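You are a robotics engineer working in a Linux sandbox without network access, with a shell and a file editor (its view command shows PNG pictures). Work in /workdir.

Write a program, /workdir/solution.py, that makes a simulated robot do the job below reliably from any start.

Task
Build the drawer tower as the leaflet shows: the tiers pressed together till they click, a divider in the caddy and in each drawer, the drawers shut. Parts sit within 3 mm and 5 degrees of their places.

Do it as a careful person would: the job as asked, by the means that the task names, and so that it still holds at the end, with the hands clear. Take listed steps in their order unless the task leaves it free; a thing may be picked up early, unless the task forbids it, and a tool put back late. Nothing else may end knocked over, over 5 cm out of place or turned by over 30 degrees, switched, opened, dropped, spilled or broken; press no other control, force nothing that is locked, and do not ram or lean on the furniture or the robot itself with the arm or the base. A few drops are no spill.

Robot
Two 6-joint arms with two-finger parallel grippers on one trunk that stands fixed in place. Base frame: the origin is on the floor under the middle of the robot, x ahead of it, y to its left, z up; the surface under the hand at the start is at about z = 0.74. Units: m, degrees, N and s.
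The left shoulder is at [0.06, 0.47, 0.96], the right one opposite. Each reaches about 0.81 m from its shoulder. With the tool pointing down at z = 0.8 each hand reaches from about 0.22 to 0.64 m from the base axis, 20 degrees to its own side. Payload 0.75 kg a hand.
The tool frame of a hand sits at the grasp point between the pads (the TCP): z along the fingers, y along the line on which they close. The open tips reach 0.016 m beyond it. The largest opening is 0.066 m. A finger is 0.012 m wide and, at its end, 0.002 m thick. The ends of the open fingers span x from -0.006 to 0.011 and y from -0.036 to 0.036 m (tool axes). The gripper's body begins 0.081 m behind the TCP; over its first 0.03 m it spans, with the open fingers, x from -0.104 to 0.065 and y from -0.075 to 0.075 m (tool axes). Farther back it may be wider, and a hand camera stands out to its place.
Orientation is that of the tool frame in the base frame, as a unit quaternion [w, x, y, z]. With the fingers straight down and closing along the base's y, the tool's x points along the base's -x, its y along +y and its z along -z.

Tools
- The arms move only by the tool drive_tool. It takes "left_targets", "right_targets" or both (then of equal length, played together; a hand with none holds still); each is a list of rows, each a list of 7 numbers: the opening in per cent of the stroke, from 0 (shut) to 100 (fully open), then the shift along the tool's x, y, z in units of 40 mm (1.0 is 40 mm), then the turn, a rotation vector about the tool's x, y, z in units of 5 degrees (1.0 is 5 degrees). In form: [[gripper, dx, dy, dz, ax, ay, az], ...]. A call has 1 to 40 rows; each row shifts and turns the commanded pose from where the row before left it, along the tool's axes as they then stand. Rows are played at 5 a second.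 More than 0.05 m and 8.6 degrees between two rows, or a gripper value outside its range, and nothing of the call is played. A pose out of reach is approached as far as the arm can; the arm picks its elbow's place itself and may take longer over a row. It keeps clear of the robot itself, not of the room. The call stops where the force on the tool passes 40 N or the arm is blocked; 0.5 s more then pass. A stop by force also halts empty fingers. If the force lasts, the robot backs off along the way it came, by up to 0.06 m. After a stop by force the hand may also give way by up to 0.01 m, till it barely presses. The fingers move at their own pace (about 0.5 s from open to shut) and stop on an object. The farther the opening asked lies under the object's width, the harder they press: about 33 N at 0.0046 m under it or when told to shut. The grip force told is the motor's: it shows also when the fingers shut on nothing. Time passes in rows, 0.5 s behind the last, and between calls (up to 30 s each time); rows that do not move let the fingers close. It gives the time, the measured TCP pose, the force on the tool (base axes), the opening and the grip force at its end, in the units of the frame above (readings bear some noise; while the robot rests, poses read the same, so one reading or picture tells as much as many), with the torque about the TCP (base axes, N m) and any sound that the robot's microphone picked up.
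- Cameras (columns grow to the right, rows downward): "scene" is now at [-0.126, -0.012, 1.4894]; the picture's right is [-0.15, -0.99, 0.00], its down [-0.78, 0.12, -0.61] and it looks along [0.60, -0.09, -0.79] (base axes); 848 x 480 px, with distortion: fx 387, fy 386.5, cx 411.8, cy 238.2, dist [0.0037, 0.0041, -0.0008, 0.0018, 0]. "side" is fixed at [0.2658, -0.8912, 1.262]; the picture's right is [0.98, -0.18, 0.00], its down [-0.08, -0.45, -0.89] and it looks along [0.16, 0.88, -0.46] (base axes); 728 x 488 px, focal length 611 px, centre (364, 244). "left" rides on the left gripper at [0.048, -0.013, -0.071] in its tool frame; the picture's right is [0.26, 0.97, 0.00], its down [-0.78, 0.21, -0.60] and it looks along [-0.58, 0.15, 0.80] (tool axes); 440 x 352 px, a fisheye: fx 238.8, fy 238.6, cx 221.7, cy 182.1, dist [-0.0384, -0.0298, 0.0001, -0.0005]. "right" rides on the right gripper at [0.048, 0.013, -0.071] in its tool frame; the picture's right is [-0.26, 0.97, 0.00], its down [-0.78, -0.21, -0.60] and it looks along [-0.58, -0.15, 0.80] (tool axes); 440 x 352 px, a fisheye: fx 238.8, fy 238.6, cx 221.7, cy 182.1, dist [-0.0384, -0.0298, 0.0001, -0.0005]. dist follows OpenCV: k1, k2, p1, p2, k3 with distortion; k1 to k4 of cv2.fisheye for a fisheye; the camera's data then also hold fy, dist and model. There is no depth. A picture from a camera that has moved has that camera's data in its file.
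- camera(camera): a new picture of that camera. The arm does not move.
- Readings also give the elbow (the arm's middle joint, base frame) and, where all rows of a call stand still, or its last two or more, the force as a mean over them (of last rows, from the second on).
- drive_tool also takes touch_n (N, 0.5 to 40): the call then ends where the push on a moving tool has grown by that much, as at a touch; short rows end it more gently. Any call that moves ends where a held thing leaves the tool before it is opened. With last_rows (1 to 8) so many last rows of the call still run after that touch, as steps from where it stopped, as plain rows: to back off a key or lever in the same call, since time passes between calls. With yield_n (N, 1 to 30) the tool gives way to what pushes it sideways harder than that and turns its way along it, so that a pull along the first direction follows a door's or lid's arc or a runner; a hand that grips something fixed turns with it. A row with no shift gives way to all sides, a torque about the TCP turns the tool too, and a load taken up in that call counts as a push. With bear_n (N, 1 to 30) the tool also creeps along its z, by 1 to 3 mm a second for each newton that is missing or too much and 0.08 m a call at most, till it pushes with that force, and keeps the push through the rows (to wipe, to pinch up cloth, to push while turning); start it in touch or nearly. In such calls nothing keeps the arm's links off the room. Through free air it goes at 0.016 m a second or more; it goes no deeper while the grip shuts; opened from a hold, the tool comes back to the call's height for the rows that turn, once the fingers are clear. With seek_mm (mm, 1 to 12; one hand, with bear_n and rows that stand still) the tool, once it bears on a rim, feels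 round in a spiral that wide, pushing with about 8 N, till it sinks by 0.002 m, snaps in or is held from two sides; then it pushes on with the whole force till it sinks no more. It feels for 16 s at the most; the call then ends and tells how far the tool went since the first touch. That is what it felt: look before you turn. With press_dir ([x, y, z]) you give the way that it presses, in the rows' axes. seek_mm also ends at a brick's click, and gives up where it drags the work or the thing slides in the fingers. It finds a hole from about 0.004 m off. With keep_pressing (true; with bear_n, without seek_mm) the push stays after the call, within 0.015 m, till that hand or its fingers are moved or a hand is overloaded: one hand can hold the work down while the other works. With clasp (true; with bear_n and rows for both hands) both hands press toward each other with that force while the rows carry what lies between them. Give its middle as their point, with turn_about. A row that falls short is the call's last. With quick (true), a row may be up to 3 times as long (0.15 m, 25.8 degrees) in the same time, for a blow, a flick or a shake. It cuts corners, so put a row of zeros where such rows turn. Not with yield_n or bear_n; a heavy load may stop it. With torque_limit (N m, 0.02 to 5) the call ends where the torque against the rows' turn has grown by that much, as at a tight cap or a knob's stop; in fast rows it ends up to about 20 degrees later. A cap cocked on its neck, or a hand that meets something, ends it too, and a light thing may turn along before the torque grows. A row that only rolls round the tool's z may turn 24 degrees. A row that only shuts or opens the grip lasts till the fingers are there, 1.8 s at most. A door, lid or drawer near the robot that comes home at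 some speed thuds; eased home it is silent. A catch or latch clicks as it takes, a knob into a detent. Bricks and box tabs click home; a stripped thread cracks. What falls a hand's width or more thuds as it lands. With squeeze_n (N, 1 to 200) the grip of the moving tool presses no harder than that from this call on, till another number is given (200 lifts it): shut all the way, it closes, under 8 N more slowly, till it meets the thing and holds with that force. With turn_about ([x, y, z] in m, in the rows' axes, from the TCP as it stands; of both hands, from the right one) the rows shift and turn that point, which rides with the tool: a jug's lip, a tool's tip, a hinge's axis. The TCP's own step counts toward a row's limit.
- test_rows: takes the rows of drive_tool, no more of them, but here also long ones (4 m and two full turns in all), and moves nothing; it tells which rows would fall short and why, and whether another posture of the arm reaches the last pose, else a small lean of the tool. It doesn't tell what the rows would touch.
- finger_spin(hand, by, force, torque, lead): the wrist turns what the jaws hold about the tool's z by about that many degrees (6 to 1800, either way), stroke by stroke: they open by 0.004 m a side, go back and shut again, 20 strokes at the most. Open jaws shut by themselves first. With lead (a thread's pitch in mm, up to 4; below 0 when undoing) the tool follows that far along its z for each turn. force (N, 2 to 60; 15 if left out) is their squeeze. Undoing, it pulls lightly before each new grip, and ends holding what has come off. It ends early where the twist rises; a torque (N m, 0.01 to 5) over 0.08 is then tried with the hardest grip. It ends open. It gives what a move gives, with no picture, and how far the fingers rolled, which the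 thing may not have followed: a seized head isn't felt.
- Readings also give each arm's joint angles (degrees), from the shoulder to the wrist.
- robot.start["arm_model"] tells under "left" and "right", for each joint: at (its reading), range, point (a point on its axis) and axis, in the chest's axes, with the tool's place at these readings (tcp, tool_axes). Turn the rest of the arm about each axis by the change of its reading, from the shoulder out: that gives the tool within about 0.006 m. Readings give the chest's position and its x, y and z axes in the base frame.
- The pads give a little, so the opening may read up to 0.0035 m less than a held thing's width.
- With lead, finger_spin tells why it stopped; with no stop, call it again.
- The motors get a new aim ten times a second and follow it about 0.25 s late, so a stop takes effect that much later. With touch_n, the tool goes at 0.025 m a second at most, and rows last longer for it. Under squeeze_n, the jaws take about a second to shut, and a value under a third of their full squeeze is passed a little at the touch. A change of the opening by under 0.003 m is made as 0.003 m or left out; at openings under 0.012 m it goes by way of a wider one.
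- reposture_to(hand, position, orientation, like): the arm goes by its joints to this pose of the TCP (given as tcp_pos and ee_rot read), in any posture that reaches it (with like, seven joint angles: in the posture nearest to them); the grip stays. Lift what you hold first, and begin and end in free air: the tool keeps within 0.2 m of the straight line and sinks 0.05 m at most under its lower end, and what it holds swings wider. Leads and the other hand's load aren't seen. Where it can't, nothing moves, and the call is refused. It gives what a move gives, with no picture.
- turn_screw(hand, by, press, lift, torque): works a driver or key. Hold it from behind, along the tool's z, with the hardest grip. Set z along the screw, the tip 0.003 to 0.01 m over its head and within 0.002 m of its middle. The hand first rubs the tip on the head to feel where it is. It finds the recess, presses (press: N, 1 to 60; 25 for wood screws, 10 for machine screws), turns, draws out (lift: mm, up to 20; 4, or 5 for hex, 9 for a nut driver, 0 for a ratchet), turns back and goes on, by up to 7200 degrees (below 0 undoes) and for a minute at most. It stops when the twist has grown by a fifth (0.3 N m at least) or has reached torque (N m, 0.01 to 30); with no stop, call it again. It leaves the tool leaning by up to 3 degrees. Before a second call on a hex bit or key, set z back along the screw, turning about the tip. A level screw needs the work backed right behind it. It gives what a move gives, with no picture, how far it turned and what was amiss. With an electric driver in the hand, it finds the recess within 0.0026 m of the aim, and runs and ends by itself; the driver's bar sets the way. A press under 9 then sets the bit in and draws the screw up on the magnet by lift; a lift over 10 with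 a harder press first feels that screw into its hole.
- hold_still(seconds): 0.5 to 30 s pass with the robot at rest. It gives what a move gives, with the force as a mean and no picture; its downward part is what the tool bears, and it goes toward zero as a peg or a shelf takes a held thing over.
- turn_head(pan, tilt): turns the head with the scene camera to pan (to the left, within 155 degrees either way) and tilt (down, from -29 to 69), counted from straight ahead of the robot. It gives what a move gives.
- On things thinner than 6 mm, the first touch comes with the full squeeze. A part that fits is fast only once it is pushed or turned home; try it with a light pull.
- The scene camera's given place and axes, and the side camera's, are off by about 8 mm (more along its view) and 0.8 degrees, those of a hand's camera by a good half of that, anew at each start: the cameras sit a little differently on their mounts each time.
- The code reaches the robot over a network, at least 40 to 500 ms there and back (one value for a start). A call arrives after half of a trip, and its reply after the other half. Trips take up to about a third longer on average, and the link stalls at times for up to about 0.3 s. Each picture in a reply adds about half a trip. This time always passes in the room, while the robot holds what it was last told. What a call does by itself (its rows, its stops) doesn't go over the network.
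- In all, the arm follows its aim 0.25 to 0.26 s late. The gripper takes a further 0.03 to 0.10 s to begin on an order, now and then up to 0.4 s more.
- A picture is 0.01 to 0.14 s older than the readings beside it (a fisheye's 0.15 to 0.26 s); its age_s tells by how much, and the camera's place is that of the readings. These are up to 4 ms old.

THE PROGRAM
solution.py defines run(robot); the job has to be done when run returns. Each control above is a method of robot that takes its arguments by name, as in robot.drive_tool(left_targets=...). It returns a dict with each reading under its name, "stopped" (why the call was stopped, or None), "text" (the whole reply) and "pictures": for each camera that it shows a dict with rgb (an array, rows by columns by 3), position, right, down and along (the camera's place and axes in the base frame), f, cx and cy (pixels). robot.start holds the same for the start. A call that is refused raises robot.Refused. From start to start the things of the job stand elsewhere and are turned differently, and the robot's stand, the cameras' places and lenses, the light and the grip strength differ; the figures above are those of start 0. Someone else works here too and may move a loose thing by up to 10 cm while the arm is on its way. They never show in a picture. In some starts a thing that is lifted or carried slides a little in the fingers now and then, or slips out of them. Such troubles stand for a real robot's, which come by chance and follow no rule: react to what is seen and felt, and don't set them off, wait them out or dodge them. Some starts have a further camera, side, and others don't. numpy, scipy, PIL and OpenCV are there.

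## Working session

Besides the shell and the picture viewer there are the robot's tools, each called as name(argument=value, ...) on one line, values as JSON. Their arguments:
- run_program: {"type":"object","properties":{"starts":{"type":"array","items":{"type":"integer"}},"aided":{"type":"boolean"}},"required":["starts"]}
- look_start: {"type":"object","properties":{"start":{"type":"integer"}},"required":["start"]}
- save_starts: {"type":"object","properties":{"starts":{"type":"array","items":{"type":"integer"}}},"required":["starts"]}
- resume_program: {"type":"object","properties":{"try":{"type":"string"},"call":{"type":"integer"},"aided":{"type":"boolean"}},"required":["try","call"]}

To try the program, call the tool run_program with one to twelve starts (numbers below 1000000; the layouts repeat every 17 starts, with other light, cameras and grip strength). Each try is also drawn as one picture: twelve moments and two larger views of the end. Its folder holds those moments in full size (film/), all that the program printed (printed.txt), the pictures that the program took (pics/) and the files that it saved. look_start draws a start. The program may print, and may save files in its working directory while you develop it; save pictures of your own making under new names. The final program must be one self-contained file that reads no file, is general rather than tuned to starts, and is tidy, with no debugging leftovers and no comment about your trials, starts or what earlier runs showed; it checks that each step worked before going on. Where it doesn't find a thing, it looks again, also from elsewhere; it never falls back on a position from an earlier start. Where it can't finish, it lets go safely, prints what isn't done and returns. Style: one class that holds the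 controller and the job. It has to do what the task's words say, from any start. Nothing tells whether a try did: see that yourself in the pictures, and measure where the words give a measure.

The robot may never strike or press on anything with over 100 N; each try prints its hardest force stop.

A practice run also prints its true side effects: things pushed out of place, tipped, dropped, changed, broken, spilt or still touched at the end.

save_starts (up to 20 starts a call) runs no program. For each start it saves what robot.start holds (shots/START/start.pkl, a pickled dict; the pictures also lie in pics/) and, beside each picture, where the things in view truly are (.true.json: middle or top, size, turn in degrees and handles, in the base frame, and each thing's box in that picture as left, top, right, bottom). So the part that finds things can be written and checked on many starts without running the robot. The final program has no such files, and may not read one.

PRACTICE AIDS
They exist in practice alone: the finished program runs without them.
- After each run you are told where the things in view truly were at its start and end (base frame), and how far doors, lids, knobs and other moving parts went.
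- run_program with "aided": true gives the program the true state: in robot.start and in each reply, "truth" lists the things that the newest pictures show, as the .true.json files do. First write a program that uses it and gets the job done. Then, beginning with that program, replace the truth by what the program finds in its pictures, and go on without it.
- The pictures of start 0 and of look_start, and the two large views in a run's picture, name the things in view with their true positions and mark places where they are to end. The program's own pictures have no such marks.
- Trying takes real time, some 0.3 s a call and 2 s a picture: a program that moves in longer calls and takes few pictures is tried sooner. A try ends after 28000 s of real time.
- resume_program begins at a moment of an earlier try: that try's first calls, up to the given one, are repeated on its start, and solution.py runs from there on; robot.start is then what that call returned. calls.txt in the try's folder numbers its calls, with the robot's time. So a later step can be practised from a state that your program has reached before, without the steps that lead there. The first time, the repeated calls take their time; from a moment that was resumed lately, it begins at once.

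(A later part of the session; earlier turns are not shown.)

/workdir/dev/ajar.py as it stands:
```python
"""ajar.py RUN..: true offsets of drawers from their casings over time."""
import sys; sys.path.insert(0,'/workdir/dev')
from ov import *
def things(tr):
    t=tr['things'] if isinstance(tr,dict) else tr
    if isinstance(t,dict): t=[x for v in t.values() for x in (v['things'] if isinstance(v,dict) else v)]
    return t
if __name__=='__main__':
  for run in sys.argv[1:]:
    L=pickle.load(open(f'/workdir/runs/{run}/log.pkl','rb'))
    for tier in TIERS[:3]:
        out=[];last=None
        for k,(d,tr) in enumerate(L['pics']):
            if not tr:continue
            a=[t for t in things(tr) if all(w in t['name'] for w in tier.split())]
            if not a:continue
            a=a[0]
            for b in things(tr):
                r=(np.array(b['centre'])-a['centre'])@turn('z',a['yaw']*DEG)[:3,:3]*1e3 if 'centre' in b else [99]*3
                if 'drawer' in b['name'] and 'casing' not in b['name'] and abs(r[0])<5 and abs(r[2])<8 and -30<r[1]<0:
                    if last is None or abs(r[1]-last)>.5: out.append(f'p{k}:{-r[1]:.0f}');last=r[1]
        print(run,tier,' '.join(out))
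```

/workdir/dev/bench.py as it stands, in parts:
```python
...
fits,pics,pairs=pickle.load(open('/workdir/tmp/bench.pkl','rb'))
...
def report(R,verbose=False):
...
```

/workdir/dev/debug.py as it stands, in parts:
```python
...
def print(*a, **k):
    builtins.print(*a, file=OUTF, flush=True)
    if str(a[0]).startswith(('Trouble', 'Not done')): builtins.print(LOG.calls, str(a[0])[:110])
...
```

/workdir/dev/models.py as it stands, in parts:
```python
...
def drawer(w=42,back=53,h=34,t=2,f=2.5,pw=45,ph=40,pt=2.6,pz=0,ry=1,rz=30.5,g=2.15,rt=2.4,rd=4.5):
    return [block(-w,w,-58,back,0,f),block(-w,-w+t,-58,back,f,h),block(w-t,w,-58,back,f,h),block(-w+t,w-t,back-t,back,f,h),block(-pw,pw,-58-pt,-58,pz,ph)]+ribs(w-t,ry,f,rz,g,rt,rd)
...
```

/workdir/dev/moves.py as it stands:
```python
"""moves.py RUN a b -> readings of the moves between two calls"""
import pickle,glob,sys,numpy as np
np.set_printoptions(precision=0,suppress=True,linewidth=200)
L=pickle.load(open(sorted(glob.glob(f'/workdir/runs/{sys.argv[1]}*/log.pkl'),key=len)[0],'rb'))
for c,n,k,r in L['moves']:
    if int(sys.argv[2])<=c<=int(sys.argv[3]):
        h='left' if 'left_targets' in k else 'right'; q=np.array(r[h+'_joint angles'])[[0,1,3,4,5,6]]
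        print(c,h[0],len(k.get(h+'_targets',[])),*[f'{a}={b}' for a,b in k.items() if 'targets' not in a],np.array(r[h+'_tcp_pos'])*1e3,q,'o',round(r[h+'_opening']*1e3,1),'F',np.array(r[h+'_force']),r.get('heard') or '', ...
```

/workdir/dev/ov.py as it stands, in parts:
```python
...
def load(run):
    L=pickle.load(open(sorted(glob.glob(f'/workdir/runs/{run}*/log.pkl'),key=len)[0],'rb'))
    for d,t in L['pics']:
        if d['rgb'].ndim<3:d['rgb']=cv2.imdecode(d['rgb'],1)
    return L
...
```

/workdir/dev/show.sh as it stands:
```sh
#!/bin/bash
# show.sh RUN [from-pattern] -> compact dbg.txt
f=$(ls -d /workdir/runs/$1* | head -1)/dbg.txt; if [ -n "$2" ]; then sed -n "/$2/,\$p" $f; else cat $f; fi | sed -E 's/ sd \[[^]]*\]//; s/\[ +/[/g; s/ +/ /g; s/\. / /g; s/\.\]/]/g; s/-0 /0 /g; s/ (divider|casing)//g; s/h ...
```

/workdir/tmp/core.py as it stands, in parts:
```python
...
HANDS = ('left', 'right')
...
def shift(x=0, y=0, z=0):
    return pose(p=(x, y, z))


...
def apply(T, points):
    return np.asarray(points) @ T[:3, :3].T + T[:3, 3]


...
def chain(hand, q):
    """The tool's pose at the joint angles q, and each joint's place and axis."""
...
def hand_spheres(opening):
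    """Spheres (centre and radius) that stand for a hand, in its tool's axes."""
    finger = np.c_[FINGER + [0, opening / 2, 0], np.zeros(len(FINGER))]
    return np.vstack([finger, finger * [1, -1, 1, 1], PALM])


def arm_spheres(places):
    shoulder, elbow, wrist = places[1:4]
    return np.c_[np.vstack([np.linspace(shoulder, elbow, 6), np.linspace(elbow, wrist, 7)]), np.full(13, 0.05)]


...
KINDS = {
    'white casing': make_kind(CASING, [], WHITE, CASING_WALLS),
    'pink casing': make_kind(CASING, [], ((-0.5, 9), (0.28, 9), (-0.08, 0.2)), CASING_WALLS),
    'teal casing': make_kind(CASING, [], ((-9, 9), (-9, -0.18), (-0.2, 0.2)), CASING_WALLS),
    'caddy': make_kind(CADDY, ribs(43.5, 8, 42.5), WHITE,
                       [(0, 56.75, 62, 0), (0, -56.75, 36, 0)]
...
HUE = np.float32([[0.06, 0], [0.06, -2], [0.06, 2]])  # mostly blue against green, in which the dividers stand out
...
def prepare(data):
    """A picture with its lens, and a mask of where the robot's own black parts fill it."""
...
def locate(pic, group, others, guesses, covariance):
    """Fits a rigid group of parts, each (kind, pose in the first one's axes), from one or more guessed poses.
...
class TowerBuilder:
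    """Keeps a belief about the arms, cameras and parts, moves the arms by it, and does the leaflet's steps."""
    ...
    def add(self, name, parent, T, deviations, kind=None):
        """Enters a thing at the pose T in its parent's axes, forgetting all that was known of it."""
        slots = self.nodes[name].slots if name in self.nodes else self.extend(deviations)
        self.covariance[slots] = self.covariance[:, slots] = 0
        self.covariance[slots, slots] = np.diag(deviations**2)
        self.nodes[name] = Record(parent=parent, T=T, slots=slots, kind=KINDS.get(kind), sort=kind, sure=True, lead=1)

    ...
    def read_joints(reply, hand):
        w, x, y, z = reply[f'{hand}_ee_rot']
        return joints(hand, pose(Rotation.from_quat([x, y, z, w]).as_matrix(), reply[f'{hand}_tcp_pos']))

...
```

```bash
cd /workdir; python dev/ov.py 033_start38 292 293 293r; cat dev/src/2_vision.py
```

```text
# ---------------------------------------------------------------- vision

TAPS = np.arange(-10, 10.1, 0.5)
BLUR = 1.1
HUE = np.float32([[0.06, 0], [0.06, -2], [0.06, 2]])  # mostly blue against green, in which the dividers stand out
RANDOM = np.random.default_rng(0)


def prepare(data):
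    """A picture with its lens, and a mask of where the robot's own black parts fill it."""
    rgb = np.asarray(data['rgb'], np.float32)
    smooth = cv2.GaussianBlur(rgb, (0, 0), 1.0)
    bright = smooth.max(2)
    level = np.percentile(bright, 70)
    dark = (bright < 0.42 * level) & (bright - smooth.min(2) < 0.12 * level)
    blind = cv2.dilate(cv2.morphologyEx(dark.astype(np.uint8), cv2.MORPH_OPEN, np.ones((7, 7))), np.ones((7, 7)))
    blind[:4] = blind[-4:] = blind[:, :4] = blind[:, -4:] = 1
    axes = Rotation.from_matrix(np.array([data['right'], data['down'], data['along']]).T).as_matrix()
    return Record(rgb=rgb, smooth=smooth, level=level, blind=blind, read=pose(axes, data['position']),
                  focal=np.array([data['f'], data.get('fy', data['f'])]), centre=np.array([data['cx'], data['cy']]),
                  dist=np.asarray(data.get('dist', np.zeros(5)), float), fisheye=data.get('model') == 'fisheye')


def project(pic, points):
    """The pixels of points given in the camera's axes."""
    x, y, z = np.moveaxis(points, -1, 0)
    k = pic.dist
    if pic.fisheye:
        r = np.hypot(x, y) + 1e-12
        t = np.minimum(np.arctan2(r, z), 1.3)
        scale = t * (1 + t**2 * (k[0] + t**2 * (k[1] + t**2 * (k[2] + t**2 * k[3])))) / r
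        u, v = x * scale, y * scale
    else:
        x, y = x / np.maximum(z, 1e-3), y / np.maximum(z, 1e-3)
        r2 = np.minimum(x * x + y * y, 3)
        scale = 1 + r2 * (k[0] + r2 * (k[1] + r2 * k[4]))
        u = x * scale + 2 * k[2] * x * y + k[3] * (r2 + 2 * x * x)
        v = y * scale + k[2] * (r2 + 2 * y * y) + 2 * k[3] * x * y
    return np.stack([u, v], -1) * pic.focal + pic.centre


def sample(image, uv):
    return cv2.remap(image, uv.astype(np.float32), None, cv2.INTER_LINEAR, borderMode=cv2.BORDER_REPLICATE)


def in_sight(pic, uv):
    x, y = np.moveaxis(np.rint(uv).astype(int), -1, 0)
    return pic.blind[y.clip(0, len(pic.blind) - 1), x.clip(0, pic.blind.shape[1] - 1)] == 0


def visible_edges(pic, bodies, k):
    """The edge points of body k that the camera can see, of a plate only the outline.

    Bodies are (shape, pose in the camera's axes).
    """
    shape, T = bodies[k]
    facing = np.einsum('nsi,ni->ns', shape.sides, unit(inv(T)[:3, 3] - shape.points))
    points = apply(T, shape.points)
    shown = np.where(shape.concave, facing.min(1) > 0.05, facing.max(1) > 0.02) & (points[:, 2] > 0.01)
    keep = np.flatnonzero(shown & (facing.min(1) <= 0.02) if shape.plate else shown)
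    for other, place in bodies:
        back = inv(place)
        keep = keep[~hides(other, back[:3, 3], apply(back, points[keep]))]
    points = points[keep]
    uv = project(pic, points)
    slope = np.stack([project(pic, points + d) - uv for d in np.eye(3) * 1e-5], -1) / 1e-5
    tangent = np.einsum('nij,nj->ni', slope, shape.along[keep] @ T[:3, :3].T) * shape.step
    return points, uv, slope, tangent, shape.concave[keep], shape.edge[keep] + 10000 * k, np.full(len(keep), k)


def trace(pic, bodies, count, reach):
    """Searches across the edges of the first count bodies, up to reach pixels to either side.

    Each edge point is matched together with its nearest parallel neighbours, so that a thin rim counts as one
    feature. The other bodies only hide edges. Gives None if next to nothing is in sight.
    """
    points, uv, slope, tangent, concave, edge, body = map(
        np.concatenate, zip(*(visible_edges(pic, bodies, k) for k in range(len(bodies)))))
    length, tangent = np.linalg.norm(tangent, axis=1), unit(tangent)
    normal = tangent @ [[0, 1], [-1, 0]]
    own = np.flatnonzero((body < count) & in_sight(pic, uv))
    if len(own) < 8:
        return None
    cos, sin = tangent[own] @ tangent.T, normal[own] @ tangent.T
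    sideways, across = (axis[own] @ uv.T - (axis[own] * uv[own]).sum(1)[:, None] for axis in (tangent, normal))
    across -= sideways * sin / np.where(abs(cos) > 0.9, cos, 1)
    near = (abs(cos) > 0.9) & (abs(sideways) < 0.6 * length) & (abs(across) < 6) & (edge[own, None] != edge)
    crowded = (near & (body >= count) & (abs(across) < 3.5)).any(1)
    near &= body < count
    steps = np.c_[np.where(near & (across < -0.3), across, -99).max(1), np.zeros(len(own)),
                  np.where(near & (across > 0.3), across, 99).min(1)]
    there = abs(steps) < 50
    uv, normal, length = uv[own], normal[own], np.minimum(length[own], 8)
    weight = length / 6 / there.sum(1) * np.where(concave[own], 0.4, 1) * np.where(crowded, 0.25, 1)

    low, high = (steps * there).min(1)[:, None], (steps * there).max(1)[:, None]
    window = np.clip(np.minimum(TAPS - low, high - TAPS) / 2 + 2.5, 0, 1)
    basis = erf((TAPS[:, None] - steps[:, None]) / (BLUR * 2**0.5)) / 2 * there[:, None]
    for trend in (np.ones_like(window), TAPS - (low + high) / 2):
        share = np.einsum('nki,nk->ni', basis, trend * window) / (trend**2 * window).sum(1)[:, None]
        basis -= trend[..., None] * share[:, None]
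    weighted = (basis * window[..., None]).transpose(0, 2, 1)
    filters = np.linalg.solve(np.linalg.cholesky(weighted @ basis + 0.03 * np.eye(3)), weighted).astype(np.float32)

    line = uv[:, None] + np.arange(-reach - 10, reach + 10.1, 0.5)[:, None] * normal[:, None]
    aside = (tangent[own] * length[:, None] / 3)[:, None]
    profile = sum(sample(pic.rgb, line + k * aside) for k in (-1, 0, 1)) / 3
    profile = profile @ HUE if bodies[0][0].plate else profile
    slid = np.lib.stride_tricks.sliding_window_view(profile, len(TAPS), axis=1)
    energy = ((slid @ filters.transpose(0, 2, 1)[:, None])**2).sum((2, 3)) * in_sight(pic, line[:, 20:-20])
    around = cv2.dilate(energy, np.ones((1, 17)))
    score = energy / (around + (0.15 * pic.level)**2) * np.sqrt(energy / (around + 1e-6))
    a, b, c = energy[:, :-2], energy[:, 1:-1], energy[:, 2:]
    heights = score[:, 1:-1] * ((b > a) & (b >= c) & (a > 0) & (c > 0))
    best = np.argsort(-heights, axis=1)[:, :4]
    a, b, c, heights = (np.take_along_axis(v, best, 1) for v in (a, b, c, heights))
    peaks = (best + 1) / 2 - reach + 0.25 * np.clip((a - c) / np.minimum(a - 2 * b + c, -1e-9), -1, 1)

    root = bodies[0][1]
    pull = np.einsum('ni,nij->nj', normal, slope[own]) @ root[:3, :3]
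    return Record(uv=uv, normal=normal, edge=edge[own], weight=weight, score=score, peaks=peaks, heights=heights,
                  reach=reach, jacobian=np.c_[pull, np.cross(apply(inv(root), points[own]), pull)])


def match(found, steps, width):
    """For trial steps of the traced body: where each edge point is drawn to, and how strongly."""
    pull = found.heights * np.exp(-0.5 * ((found.peaks - (steps @ found.jacobian.T)[..., None]) / width)**2)
    total = pull.sum(-1) + 1e-12
    return (pull * found.peaks).sum(-1) / total, found.weight * total / (total + 0.3)


def search(found, mean, covariance, widths, crowd):
    """The step that lays the traced edges best on the picture's, with its worth under the prior."""
    J, prior = found.jacobian, np.linalg.inv(covariance)
    metric = (J.T * found.weight) @ J / found.weight.sum()

    def ranked(steps, score):
        k = np.rint((steps @ J.T + found.reach) * 2).astype(int) + 1
        value = np.pad(score, ((0, 0), (1, 1)))[np.arange(len(J)), k.clip(0, score.shape[1] + 1)] @ found.weight
        worth = value - 0.5 * (((steps - mean) @ prior) * (steps - mean)).sum(1)
        order = np.argsort(-worth)[:crowd // 15]
        return steps[order], worth[order[0]], value[order[0]]

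    def drawn(steps, width):
        target, weight = match(found, steps, width)
        stiffness = (J.T * weight[:, None]) @ J / width**2 + prior
        return np.linalg.solve(stiffness, ((weight * target) @ J / width**2 + prior @ mean)[..., None])[..., 0]

    def scattered(size, width):
        return RANDOM.normal(size=(size, 6)) @ np.linalg.cholesky(np.linalg.inv(6 * metric / width**2 + prior)).T

    steps = np.r_[np.zeros((1, 6)), scattered(2 * crowd, found.reach * 0.8)]
    for width in widths:
        bell = -0.5 * (np.arange(-5 * width, 5 * width + 1)[None] / 2 / width)**2
        score = np.exp(grey_dilation(np.log(found.score + 1e-6), structure=bell))
        steps = ranked(steps, score)[0]
        steps = ranked(np.r_[steps, np.repeat(steps, 15, 0) + scattered(15 * len(steps), width)], score)[0]
        steps = np.r_[steps, drawn(drawn(steps, width), width)]
    for width in (1.2, 1, 0.8, 0.7):
        steps = drawn(steps, width)
    steps, worth, value = ranked(steps, found.score)
    return steps[0], worth / (found.weight.sum() + 2), value / (found.weight.sum() + 2)


def locate(pic, group, others, guesses, covariance):
    """Fits a rigid group of parts, each (kind, pose in the first one's axes), from one or more guessed poses.

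    Gives the best pose in the camera's axes, its score from 0 to 1, and what the edges alone tell about it.
    """
    def traced(T, reach, fine):
        close = fine and np.linalg.norm(T[:3, 3]) < 0.3
        bodies = [(kind.fine if close else kind.coarse, place)
                  for kind, place in [(kind, T @ local) for kind, local in group] + others]
        return trace(pic, bodies, len(group), reach)

    def improved(fits, reach, widths, crowd, keep):
        better = []
        for fit in fits:
            found = traced(fit.T, reach, crowd > 300)
            if found:
                step, worth, score = search(found, gap(fit.T, fit.guess), covariance, widths, crowd)
                better.append(Record(T=nudge(fit.T, step), guess=fit.guess, worth=worth, score=score))
        return sorted(better, key=lambda fit: -fit.worth)[:keep]

    first = traced(guesses[0], 2, False)
    doubt = np.sqrt(((first.jacobian @ covariance) * first.jacobian).sum(1).mean()) if first else 10
    fits = [Record(T=T, guess=T) for T in guesses]
    if doubt > 9:
        draws = RANDOM.multivariate_normal(np.zeros(6), covariance, int(min(doubt**2 / 16, 40)))
        fits += [Record(T=nudge(T, step), guess=T) for T in guesses for step in draws]
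    if doubt > 2.5 or len(fits) > 1:
        fits = improved(fits, int(np.clip(3 * doubt, 8, 22)), (4, 2, 1), 150, 4)
    fits = improved(fits, 10, (3, 2, 1), 600, 1)
    found = fits and traced(fits[0].T, 3, True)
    if not found:
        return None
    fit = fits[0]
    step, _, score = search(found, gap(fit.T, fit.guess), covariance, (), 15)
    target, weight = match(found, step, 0.9)
    _, edge = np.unique(found.edge, return_inverse=True)
    model_error = 0.25 * MM * np.linalg.norm(found.jacobian[:, :3], axis=1)
    weight = weight / (0.5**2 + (0.35**2 + model_error**2) * np.bincount(edge, weight)[edge] / 2)
    J = found.jacobian.T * weight
    return Record(T=nudge(fit.T, step), score=score, size=found.weight.sum(), found=found, step=step,
                  information=J @ found.jacobian, evidence=J @ (target - found.jacobian @ step))


def locate_fingertips(pic, mount, opening):
    """How far the fingertips lie, in the tool's axes, from where the camera's given mount puts them."""
    runs = (((30, 0, 0), (0, 0, 0), 10), ((0, 0, 0), (0, 1, 0), 6), ((0, 1, 1), (30, 1, 1), 12))
    points, along = [], []
    for side, (a, b, n) in itertools.product((-1, 1), runs):
        a, b = ((finger_edge(*end) + [0, opening / 2, 0]) * [1, side, 1] for end in (a, b))
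        points += [a + (b - a) * (i + 0.5) / n for i in range(n)]
        along += [(b - a) * side] * n
    points, view = np.array(points), inv(mount)
    outward = unit(project(pic, apply(view, points + 0.01 * np.array(along))) - project(pic, apply(view, points)))
    outward = outward @ [[0, -1], [1, 0]]
    light = np.clip(pic.smooth.max(2) / pic.level, 0.2, 0.75)
    best = np.zeros(3)
    for scatter, width in ((6, 5), (2, 3), (1, 2), (0.4, 1.5), (0.15, 1.5)):
        trials = best + RANDOM.normal(size=(2000, 3)) * scatter * MM
        uv = project(pic, apply(view, points + trials[:, None]))
        contrast = (sample(light, uv + width * outward) - sample(light, uv - width * outward)).mean(1)
        best = trials[contrast.argmax()]
    return best, contrast.max()


CELL = 3 * MM
GROUND = np.stack(np.meshgrid(np.arange(0.12, 0.85, CELL), np.arange(-0.66, 0.66, CELL), indexing='ij'), -1)


def over(board, margin):
    """Tells which cells of the ground lie over the board, that far inside its border."""
    return (abs((GROUND - board[:2, 3]) @ board[:2, :2]) < BOARD - margin).all(-1)


def colour_map(pic, camera, height, board):
    """The picture laid on a level plane, as colours against the grey of the board; NaN where it shows nothing."""
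    points = apply(inv(camera), np.dstack([GROUND, np.full(GROUND.shape[:2], height)]))
    uv = project(pic, points)
    shown = (unit(points)[..., 2] > 0.5) & ((uv > 0) & (uv < pic.blind.shape[::-1])).all(-1)
    seen = np.log(sample(pic.smooth, uv) + 6)
    seen -= np.median(seen[shown & in_sight(pic, uv) & over(board, np.array([0.12, 0.06]))], 0)
    seen[~shown] = np.nan
    return np.dstack([seen.mean(2), seen[..., 0] - seen[..., 1], seen[..., 2] - seen[..., 1]])


def coloured(colours, ranges):
    low, high = np.array(ranges).T
    return ((colours > low) & (colours < high)).all(-1).astype(np.float32)


def blobs(mask, radius, count):
    """The places where a mask has patches of about that radius, the clearest first."""
    inner, outer = (cv2.GaussianBlur(mask, (0, 0), k * radius / CELL) for k in (0.55, 1.2))
    reach = np.minimum(*(np.linalg.norm(GROUND - SHOULDER[hand][:2], axis=-1) for hand in HANDS))
    strength, places = (inner - outer) * (reach < 0.8), []
    while len(places) < count and strength.max() > 0.06:
        places.append(GROUND[np.unravel_index(strength.argmax(), strength.shape)])
        strength[np.linalg.norm(GROUND - places[-1], axis=-1) < 1.6 * radius] = 0
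    return places


def find_board(pic, camera):
    """The board's pose: the rectangle of its size that has grey inside its border and wood outside."""
    colours = colour_map(pic, camera, BOARD_TOP, shift(0.43) @ turn('z', -np.pi / 2))
    grey = coloured(colours, ((-0.4, 0.2), (-0.08, 0.08), (-0.08, 0.08)))
    wood = coloured(colours, ((-0.6, 0.6), (0.14, 0.4), (-0.55, -0.2)))
    offsets = np.stack(np.meshgrid(*[np.arange(-136, 137) * CELL] * 2, indexing='ij'), -1)
    best = (-np.inf, None)
    for angle in np.arange(-120, -59, 1.5) * DEG:
        outside = (abs(offsets @ turn('z', angle)[:2, :2]) - BOARD).max(-1)
        kernel = ((outside < 0) & (outside > -0.03)) * 1.0 - ((outside > 0) & (outside < 0.015))
        fit = cv2.filter2D(grey - wood, -1, kernel, borderType=cv2.BORDER_CONSTANT)
        if fit.max() > best[0]:
            best = fit.max(), shift(*GROUND[np.unravel_index(fit.argmax(), fit.shape)], BOARD_TOP) @ turn('z', angle)
    return best[1]


def strips(mask):
    """The middles and headings of a mask's long patches, the largest first."""
    count, labels = cv2.connectedComponents(mask.astype(np.uint8))
    found = []
    for patch in sorted((GROUND[labels == k] for k in range(1, count)), key=len, reverse=True):
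        if len(patch) > 25:
            along = np.linalg.eigh(np.cov(patch.T))[1][:, 1]
            found.append((patch.mean(0), np.arctan2(along[1], along[0])))
    return found
```

View /workdir/tmp/ov.png

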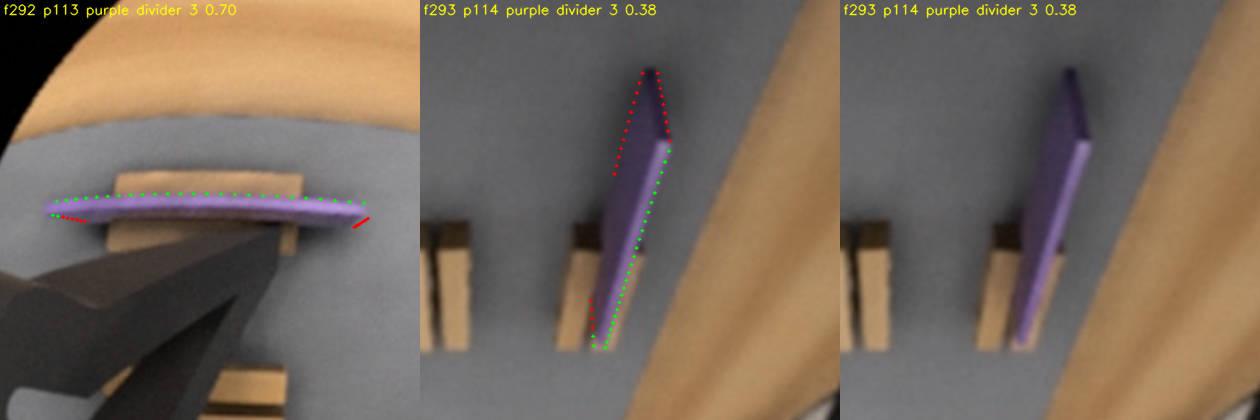

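```bash
cd /workdir
cat dev/bench.py dev/bench_make.py; cat dev/sub.py; ls -la tmp/*.pkl
```

```text
"""bench.py [variant]: refit the benchmark with tmp/core.py (+variant) and print relative errors."""
import os;os.environ['OMP_NUM_THREADS']=os.environ['OPENBLAS_NUM_THREADS']='1'
import sys; sys.path.insert(0,'/workdir/dev')
from bench_make import *
import core,multiprocessing as mp
cv2.setNumThreads(1)
np.set_printoptions(precision=1,suppress=True,linewidth=200)
fits,pics,pairs=pickle.load(open('/workdir/tmp/bench.pkl','rb'))
def picture(run,p):
    d=dict(pics[run,p]);d['rgb']=cv2.imdecode(d['rgb'],1);return core.prepare(d)
def K(l):return [(core.KINDS[k],T) for k,T in l]
def one(key):
    f=fits[key];r=core.locate(picture(key[0],f['pic']),K(f['group']),K(f['others']),f['guesses'],f['cov']+np.diag(spread(1.5,.3)**2))
    return (r.T,r.score) if r else (f['T'],0)
def report(R,verbose=False):
    rows={}
    for run,i,j,top,T,name,true in pairs:
        e=(apply(inv(R[run,i][0]@T)@R[run,j][0],cen(name))-cen(top)-true)*1e3
        rows.setdefault((name.split()[-1] if name not in TIERS else 'tier',top),[]).append((*e,R[run,i][1],R[run,j][1]))
        if verbose and np.linalg.norm(e)>4:print(run,i,j,top,name,e,np.round([R[run,i][1]*100,R[run,j][1]*100]))
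    for k,v in sorted(rows.items()):
        v=np.array(v);n=np.linalg.norm(v[:,:3],axis=1)
        print(f'{k[0]:8}{k[1][:5]:6}n={len(v):3} mean',v[:,:3].mean(0),'rms',np.sqrt((v[:,:3]**2).mean(0)),f'>2.5:{(n>2.5).sum()} >4:{(n>4).sum()} scores {v[:,3].mean():.2f} {v[:,4].mean():.2f}')
def refit_all(which=lambda f:True,base=None):
    R=dict(base or {k:(f['T'],f['score']) for k,f in fits.items()});keys=[k for k,f in fits.items() if which(f)]
    with mp.Pool(2) as p:R.update(zip(keys,p.map(one,keys,4)))
    return R
if __name__=='__main__':
    if sys.argv[1]=='log':report({k:(f['T'],f['score']) for k,f in fits.items()},'-v' in sys.argv)
    else:
        exec(open(f'/workdir/tmp/var_{sys.argv[1]}.py').read()) if sys.argv[1]!='now' else None
        base=pickle.load(open('/workdir/tmp/R_now.pkl','rb')) if '-t' in sys.argv else None
        R=refit_all((lambda f:f['group'][0][0]=='white casing') if base else (lambda f:True),base);pickle.dump(R,open(f'/workdir/tmp/R_{sys.argv[1]}.pkl','wb'));report(R,'-v' in sys.argv)
"""bench_make.py RUN..: pairs of (tower fit, held part fit) from one camera pose with the truth -> tmp/bench.pkl"""
import sys; sys.path.insert(0,'/workdir/dev')
from ajar import *
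CEN={'drawer':[0,-.0118,.02],'caddy':[0,0,.0285]}
def cen(k):return np.array(CEN.get(k,(KINDS[k].low+KINDS[k].high)/2))
if __name__=='__main__':
  fits={};pics={};pairs=[]
  for run in sys.argv[1:]:
    L=pickle.load(open(f'/workdir/runs/{run}/log.pkl','rb'));last=None;done=set()
    for i,f in enumerate(L['fits']):
        d,tr=L['pics'][f['pic']];names=[k for k,T in f['group']]
        if f['T'] is None or d.get('model')!='fisheye' or (f['pic'],names[0]) in done:continue
        done.add((f['pic'],names[0]))
        g=lambda n:[t for t in things(tr) if all(w in t['name'] for w in n.split()) and ('casing' in n or 'casing' not in t['name'])]
        if names[0]=='white casing':
            top,T=[(k,T) for k,T in f['group'] if k in TIERS][-1]
            if g(top):last=(np.array(d['position']),top,T,i,g(top)[0],f['T']@T)
        elif last and np.linalg.norm(last[0]-d['position'])<.001:
            rel=inv(last[5])@f['T'];a=last[4]
            if abs(rel[0,3])>.02 or not -.15<rel[1,3]<.03 or not g(names[0]):continue
            c=apply(rel,cen(names[0]))-cen(last[1])
            true=min(((np.array(b['centre'])-a['centre'])@turn('z',a['yaw']*DEG)[:3,:3] for b in g(names[0])),key=lambda t:np.linalg.norm(t-c))
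            if np.linalg.norm(true-c)>.03:continue
            for k in (last[3],i):
                fits[run,k]=L['fits'][k];pics[run,L['fits'][k]['pic']]=L['pics'][L['fits'][k]['pic']][0]
            pairs.append((run,last[3],i,last[1],last[2],names[0],true))
  pickle.dump((fits,pics,pairs),open('/workdir/tmp/bench.pkl','wb'));print(len(fits),len(pics),len(pairs))
def sub(p,*pairs):
    p='/workdir/dev/'+(p if p.startswith('debug') else 'src/'+p); s=open(p).read()
    for a,b in pairs:
        assert a in s,(p,a); s=s.replace(a,b)
    open(p,'w').write(s)
def between(p,a,b,new):
    p='/workdir/dev/src/'+p; s=open(p).read(); i=s.index(a); j=s.index(b,i) if b else len(s)
    open(p,'w').write(s[:i]+new+s[j:])
-rw-r--r-- 1 agent agent   114046 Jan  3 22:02 tmp/R_A.pkl
-rw-r--r-- 1 agent agent   111966 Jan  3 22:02 tmp/R_C.pkl
-rw-r--r-- 1 agent agent   114046 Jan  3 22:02 tmp/R_N.pkl
-rw-r--r-- 1 agent agent   111966 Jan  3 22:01 tmp/R_now.pkl
-rw-r--r-- 1 agent agent 22431357 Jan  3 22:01 tmp/bench.pkl
-rw-r--r-- 1 agent agent   421111 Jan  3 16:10 tmp/fric.pkl
-rw-r--r-- 1 agent agent    14916 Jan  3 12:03 tmp/g1.pkl
-rw-r--r-- 1 agent agent  2254898 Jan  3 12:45 tmp/log.pkl
-rw-r--r-- 1 agent agent   938772 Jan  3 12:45 tmp/state_10.pkl
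```

```bash
cd /workdir; python dev/bench_make.py $(cd runs; ls -d 033*) ; cat > dev/divbench.py <<'E'
"""divbench.py VAR..: refit all divider fits of 033 with source variants; scores (true and displaced)"""
import os;os.environ['OMP_NUM_THREADS']=os.environ['OPENBLAS_NUM_THREADS']='1'
import sys,glob,pickle,numpy as np,cv2,multiprocessing as mp,types
cv2.setNumThreads(1)
np.set_printoptions(precision=2,suppress=True,linewidth=200)
if not os.path.exists('tmp/div.pkl'):
    D=[]
    for f in sorted(glob.glob('runs/033*/log.pkl')):
        L=pickle.load(open(f,'rb'));done=set()
        for i,x in enumerate(L['fits']):
            if 'divider' in x['group'][0][0] and (x['pic'],x['tag']) not in done and x['T'] is not None:
                done.add((x['pic'],x['tag']));D.append((f[5:-8],i,x,L['pics'][x['pic']][0]))
    pickle.dump(D,open('tmp/div.pkl','wb'))
D=pickle.load(open('tmp/div.pkl','rb'))
src=open('tmp/core.py').read()
old="profile = profile @ HUE if bodies[0][0].plate else profile"
V={'now':old,
 'log':"profile = (np.log(profile + 0.1 * pic.level) * pic.level).astype(np.float32) @ HUE if bodies[0][0].plate else profile",
 'log2':"profile = (np.log(profile + 0.1 * pic.level) * pic.level*1.6).astype(np.float32) @ HUE if bodies[0][0].plate else profile",
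 'lin2':"profile = 2*profile @ HUE if bodies[0][0].plate else profile"}
def one(k):
    run,i,f,d=D[k];d=dict(d);d['rgb']=cv2.imdecode(d['rgb'],1);pic=core.prepare(d)
    K=lambda l:[(core.KINDS[k],T) for k,T in l]
    r=core.locate(pic,K(f['group']),K(f['others']),f['guesses'],f['cov'])
    n=core.locate(pic,K(f['group']),K(f['others']),[f['T']@core.shift(0,.022*(-1)**k,0)],f['cov']) if k%2==0 or k%3==0 else None
    return (r.score if r else 0,n.score if n else np.nan,r.T if r else f['T'])
for v in sys.argv[1:]:
    core=types.ModuleType('core');exec(src.replace(old,V[v]),core.__dict__)
    with mp.Pool(2) as p:R=p.map(one,range(len(D)),4)
    s=np.array([r[:2] for r in R]);pickle.dump({(d[0],d[1]):(r[2],r[0]) for d,r in zip(D,R)},open(f'tmp/D_{v}.pkl','wb'))
    for c in ('purple','yellow'):
        m=np.array([c in d[2]['group'][0][0] for d in D])
        print(v,c,m.sum(),'true',np.percentile(s[m,0],[0,2,5,10,25,50,90]),'false',np.nanpercentile(s[m,1],[50,75,90,95,98,100]))
E
time python dev/divbench.py now log log2 lin2; python - <<'E'
import sys; sys.argv=['x']; sys.path.insert(0,'/workdir/dev')
import bench,pickle
bench.pairs=[p for p in bench.pairs if 'divider' in p[5]]
for v in ('now','log','log2','lin2'):
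    R={k:(f['T'],f['score']) for k,f in bench.fits.items()};R.update(pickle.load(open(f'/workdir/tmp/D_{v}.pkl','rb')));print(v);bench.report(R)
E
```

```text
1192 676 644
now purple 412 true [0.06 0.15 0.25 0.32 0.49 0.58 0.71] false [0.04 0.16 0.3  0.41 0.49 0.66]
now yellow 84 true [0.49 0.52 0.55 0.58 0.61 0.71 0.83] false [0.04 0.17 0.63 0.72 0.81 0.83]
log purple 412 true [0.09 0.23 0.28 0.34 0.48 0.59 0.74] false [0.07 0.22 0.41 0.47 0.58 0.75]
log yellow 84 true [0.46 0.52 0.54 0.57 0.61 0.68 0.8 ] false [0.07 0.28 0.58 0.65 0.77 0.8 ]
log2 purple 412 true [0.13 0.28 0.34 0.4  0.57 0.69 0.8 ] false [0.12 0.3  0.48 0.57 0.65 0.82]
log2 yellow 84 true [0.54 0.6  0.61 0.65 0.67 0.74 0.84] false [0.13 0.32 0.6  0.65 0.75 0.79]
lin2 purple 412 true [0.   0.2  0.38 0.42 0.67 0.75 0.83] false [0.1  0.28 0.45 0.56 0.64 0.76]
lin2 yellow 84 true [0.66 0.7  0.71 0.73 0.76 0.82 0.89] false [0.12 0.32 0.78 0.86 0.88 0.89]
now
divider caddy n= 48 mean [-0.3  0.1  0.3] rms [0.8 0.8 0.7] >2.5:0 >4:0 scores 0.72 0.66
divider pink  n= 79 mean [-0.2  0.1  0.8] rms [0.7 0.6 0.9] >2.5:2 >4:0 scores 0.71 0.58
divider teal  n= 67 mean [0.1 0.5 0.8] rms [1.1 1.4 1.6] >2.5:8 >4:4 scores 0.72 0.56
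divider white n= 84 mean [-0.2  0.2 -0.2] rms [0.5 1.1 0.6] >2.5:5 >4:0 scores 0.82 0.58
log
divider caddy n= 48 mean [-0.3  0.8 -0.3] rms [1.3 1.8 1.2] >2.5:17 >4:3 scores 0.72 0.66
divider pink  n= 79 mean [-0.3 -0.1  0.8] rms [1.  0.9 1. ] >2.5:6 >4:1 scores 0.71 0.61
divider teal  n= 67 mean [-0.1  0.3  0.9] rms [1.1 1.2 1.7] >2.5:9 >4:3 scores 0.72 0.57
divider white n= 84 mean [-0.3 -0.2 -0.4] rms [0.6 1.5 0.9] >2.5:10 >4:4 scores 0.82 0.59
log2
divider caddy n= 48 mean [-0.3  0.8 -0.3] rms [1.3 1.8 1.3] >2.5:17 >4:3 scores 0.72 0.73
divider pink  n= 79 mean [-0.3 -0.2  0.7] rms [1. 1. 1.] >2.5:7 >4:1 scores 0.71 0.69
divider teal  n= 67 mean [-0.1  0.3  0.9] rms [1.1 1.2 1.7] >2.5:9 >4:3 scores 0.72 0.65
divider white n= 84 mean [-0.3 -0.3 -0.4] rms [0.6 1.5 0.9] >2.5:10 >4:4 scores 0.82 0.68
lin2
divider caddy n= 48 mean [-0.4  0.2  0.2] rms [0.8 0.8 0.7] >2.5:0 >4:0 scores 0.72 0.81
divider pink  n= 79 mean [-0.2  0.1  0.8] rms [0.7 0.7 0.9] >2.5:2 >4:0 scores 0.71 0.75
divider teal  n= 67 mean [0.  0.5 0.7] rms [1.  1.4 1.4] >2.5:7 >4:3 scores 0.72 0.72
divider white n= 84 mean [-0.2  0.1 -0.2] rms [0.5 1.1 0.6] >2.5:4 >4:0 scores 0.82 0.76
real	1m30.171s
user	2m45.848s
sys	0m3.236s
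```

```bash
cd /workdir; cat > dev/meet.py <<'E'
import pickle,glob,sys,numpy as np
sys.path.insert(0,'/workdir/tmp');from core import *
np.set_printoptions(precision=0,suppress=True,linewidth=200)
def sph(h,q):
    T,pl,_=chain(h,q);s=hand_spheres(.03);return np.vstack([np.c_[apply(T,s[:,:3]),s[:,3]],arm_spheres(pl)])
n=len(hand_spheres(0));D=[]
for f in sorted(glob.glob('runs/03[0-9]*/log.pkl')):
    try: L=pickle.load(open(f,'rb'))
    except Exception: continue
    for c,nm,k,r in L['moves']:
        q=[TowerBuilder.read_joints(r,h) for h in HANDS];a,b=sph('left',q[0]),sph('right',q[1])
        d=cdist(a[:,:3],b[:,:3])-a[:,3:]-b[:,3];i,j=np.unravel_index(d.argmin(),d.shape)
        meet='meet the other' in r['text']
        if meet or d.min()<.08: D.append((f[5:-8],c,meet,q,d.min(),[r[h+'_opening'] for h in HANDS]))
        if meet: print(f[5:-8],c,'l' if 'left_targets' in k else 'r',round(d.min()*1e3),*[hand_spheres(.03)[x]*1e3 if x<n else f'arm{x-n}' for x in (i,j)],*[chain(h,x)[0][:3,3]*1e3 for h,x in zip(HANDS,q)])
pickle.dump(D,open('tmp/meet.pkl','wb'));print(np.percentile([d[4]*1e3 for d in D if not d[2]],[0,1,5,25,50]),len(D))
E
python dev/meet.py
```

```text
031_start0 50 l -15 [  25.  -72. -110.    5.] [ -60.   15. -100.   20.] [476.  85. 904.] [403.  -7. 893.]
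031_start0 51 l -15 [  25.  -72. -110.    5.] [ -60.   15. -100.   20.] [477.  85. 903.] [403.  -7. 893.]
031_start0 52 l -15 [  25.  -72. -110.    5.] [ -60.   15. -100.   20.] [477.  85. 903.] [403.  -7. 893.]
031_start0 60 l -16 arm12 [ -75.    0. -165.   40.] [474.  78. 894.] [399.  -6. 900.]
031_start0 61 l -16 arm12 [ -75.    0. -165.   40.] [474.  78. 894.] [399.  -6. 900.]
031_start0 62 l -16 arm12 [ -75.    0. -165.   40.] [474.  78. 894.] [399.  -6. 900.]
031_start0 70 l -14 arm12 [ -75.    0. -165.   40.] [475.  80. 903.] [400.  -5. 900.]
031_start0 71 l -14 arm12 [ -75.    0. -165.   40.] [475.  80. 904.] [400.  -5. 900.]
031_start0 72 l -14 arm12 [ -75.    0. -165.   40.] [475.  80. 904.] [400.  -5. 900.]
031_start0 79 l -13 [  25.  -72. -110.    5.] [ -60.   15. -100.   20.] [477.  84. 902.] [400.  -6. 896.]
031_start0 80 l -13 [  25.  -72. -110.    5.] [ -60.   15. -100.   20.] [478.  84. 902.] [400.  -6. 896.]
031_start0 81 l -13 [  25.  -72. -110.    5.] [ -60.   15. -100.   20.] [478.  84. 902.] [400.  -6. 896.]
033_start34 76 r -31 [ -75.    0. -165.   40.] [ -60.   15. -100.   20.] [439.  90. 839.] [405. -10. 882.]
033_start34 77 l -31 [ -75.    0. -165.   40.] [ -60.   15. -100.   20.] [439.  91. 839.] [406.  -9. 882.]
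033_start34 78 r -31 [ -75.    0. -165.   40.] [ -60.   15. -100.   20.] [439.  91. 839.] [406.  -9. 882.]
033_start34 79 l -31 [ -75.    0. -165.   40.] [ -60.   15. -100.   20.] [439.  91. 839.] [406.  -9. 882.]
033_start34 80 r -31 [ -75.    0. -165.   40.] [ -60.   15. -100.   20.] [439.  91. 839.] [406.  -9. 882.]
033_start34 82 l -31 [ -75.    0. -165.   40.] [ -60.   15. -100.   20.] [439.  91. 839.] [406.  -9. 882.]
033_start43 83 r -1 arm12 [ -75.    0. -130.   40.] [433.  96. 836.] [424.  -3. 877.]
033_start48 127 r -14 arm12 [ -86.   15. -100.   20.] [ 247. -109.  835.] [ 386. -132.  991.]
033_start48 129 r -14 arm12 [ -86.   15. -100.   20.] [ 247. -109.  835.] [ 386. -132.  991.]
033_start48 131 r -14 arm12 [ -86.   15. -100.   20.] [ 247. -109.  835.] [ 386. -132.  991.]
[-16.  20.  27.  37.  46.] 2492
```

```bash
cd /workdir; W=150 dev/show.sh 033_start48 | grep -E 'drawer 1|inspect' | head -12; python - <<'E'
import pickle
L=pickle.load(open('runs/033_start48/log.pkl','rb'))
for i,f in enumerate(L['fits'][:75]):
    if f['group'][0][0]=='drawer' and f['pic']>4: print(i,f['pic'],f['tag'],round(f['score'] or 0,2),round(f['size'] or 0))
E
grep -h ' lead ' runs/033*/dbg.txt | sed -E 's/ [123] / /; s/ casing//' | awk '{a[$2]=a[$2]" "$3*100 ($4?"f":"")} END{for(k in a)print k,a[k]}'
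```

```text
- c4 inspect ['caddy']
- c6 inspect ['pink']
- c10 inspect ['drawer 2']
- c12 inspect ['drawer 3']
- c14 inspect ['yellow']
- c16 inspect ['purple 2']
- c18 inspect ['drawer 1']
 lead drawer 1 0.10 
 c20 p12 f47 left drawer 1: ok 0.65/91 0.65/91 s12 [0.3 -4.2 -0.6 0.9 -0.2 0.2] T [-2.4 -17.3 -0.2] -179.5 0.3/0
 lead drawer 1 0.17 
 c22 p13 f52 left drawer 1: ok 0.68/101 0.67/100 s28 [2.3 4.2 -6 1 -0.8 0.9] T [-3.8 -17.5 -0.3] -179.7 0.3/0
- c22 inspect ['teal']
34 8 pink casing 0.81 80
35 8 pink casing 0.56 81
36 8 drawer 2 0.81 80
37 9 drawer 2 0.82 83
38 9 drawer 2 0.51 90
39 9 drawer 3 0.82 83
45 12 purple divider 3 0.65 91
46 12 purple divider 3 0.55 91
47 12 drawer 1 0.65 91
48 12 drawer 1 0.65 91
50 13 purple divider 2 0.65 97
51 13 purple divider 2 0.58 102
52 13 drawer 1 0.68 101
53 13 drawer 1 0.67 100
64 17 drawer 1 0.74 42
66 17 drawer 2 0.72 38
69 17 drawer 3 0.62 36
70 18 drawer 1 0.72 117
71 18 drawer 1 0.71 115
72 19 drawer 1 0.69 142
73 19 drawer 1 0.69 142
74 20 drawer 1 0.76 102
white  4 9 13 16 16 15 18f 15 15 12 18 9 17 6 12 19 4 13 9 17 16 8 15 2f 1f 13 8 15 13 3 14 13 12 17f 13 11 19 10f 20 9f 18 12f
pink  4f 7 12 17 7f 14 8 13 14f 5 16 21 15 5 2f 11 22 7 10 13 7 15 5 15 10 17
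caddy  29 50 30 42 42 38 42 38 41 27 51 29
drawer  24 31 31 26 20 33 12 20 29 40 9 15 18 33 23 29 31 9 21 29 27 16 16 22 37 14 26 28 15 35 31 13 26 32 15 10f 27 26 29 20 25 31 10 17
teal  4f 8 15 9 14 4f 10 16 1 4 9 12 17 6f 12 22 4 8 18 9f 18 2 11 18 11 15 0 2f 7 11 17 3 10 13 6f 13 4 10 16 9f 19 7f 18 11f 17 10 19 6 14
```

```bash
cd /workdir; python dev/ov.py 033_start48 45 46 45r 50 51 50r
```

```text
(no output)
```

View /workdir/tmp/ov.png

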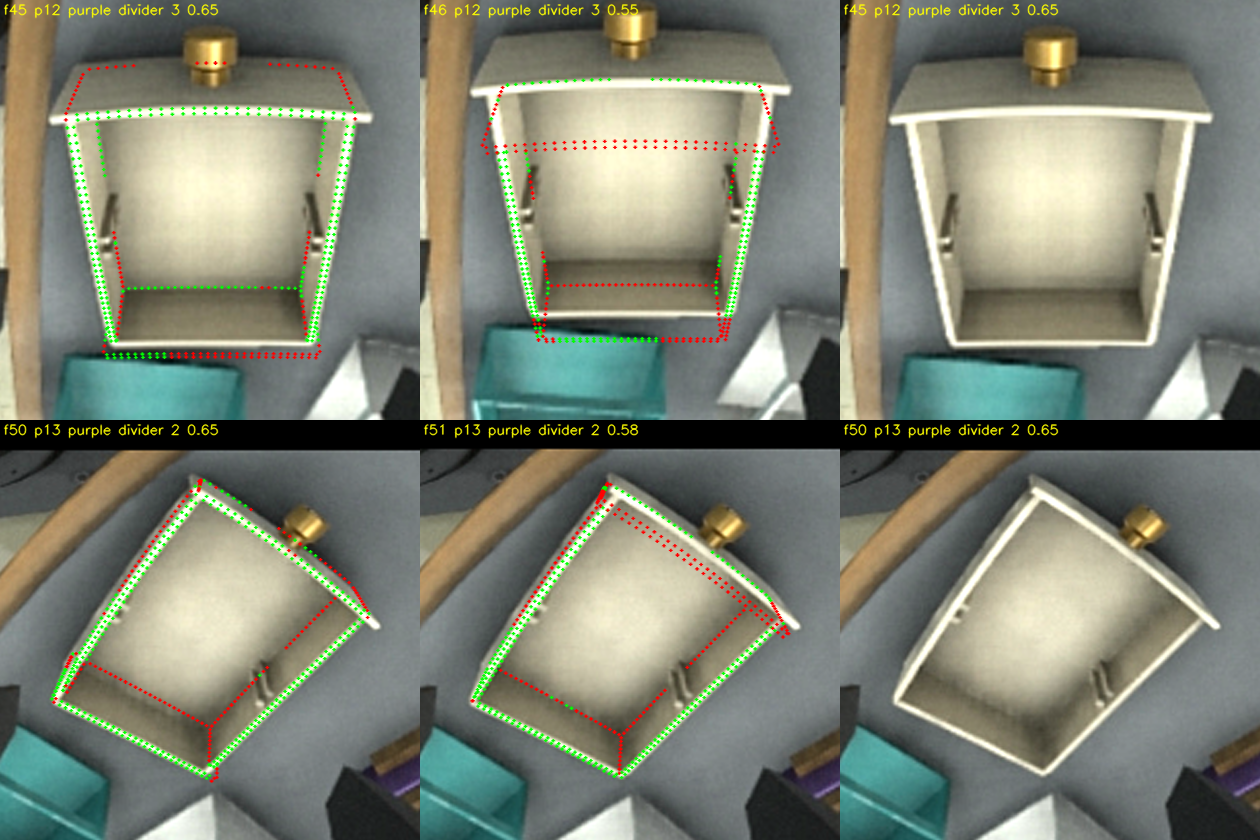

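```bash
cd /workdir; python dev/moves.py 033_start34 70 76;python dev/moves.py 033_start34 89 92; python dev/ov.py 033_start34 103 105 p28
```

```text
70 l 1 [431.  80. 792.] [ 46.  48.  66.   0.  65. -48.] o 27.8 F [ 2. -4.  4.]  
71 l 1 [429.  83. 784.] [ 46.  49.  66.   0.  65. -48.] o 27.8 F [-11.  12.   2.]  
72 l 1 [432.  79. 789.] [ 46.  49.  65.   0.  65. -49.] o 27.8 F [-8.  8.  2.]  
73 l 1 squeeze_n=200 [432.  79. 789.] [ 46.  49.  65.   0.  65. -49.] o 2.2 F [-6.  6.  2.]  
74 l 7 [431.  80. 805.] [ 46.  47.  65.   0.  67. -49.] o 4.4 F [ 0. -0. -7.]  
75 l 5 [431.  80. 838.] [ 46.  45.  64.   0.  72. -49.] o 2.2 F [ 0. -0. -8.]  
76 r 32 [405. -10. 882.] [ 45.  45.  58.  26.  71. -14.] o 65.9 F [ -5. -12.  12.]  
89 l 22 [394. 238. 805.] [ 35.  26. 106.   0.  49.  36.] o 2.2 F [-8.  6.  5.]  
90 l 1 [403. 233. 804.] [ 35.  26. 105.   0.  47.  36.] o 2.2 F [-10.   7.  25.]  
91 l 1 [403. 233. 802.] [ 35.  27. 105.  -0.  47.  36.] o 2.2 F [-6.  5. 36.]  
92 l 1 [403. 233. 801.] [ 35.  27. 105.  -0.  47.  36.] o 2.2 F [-2.  1.  3.]  stopped in row 1 (left hand): 
```

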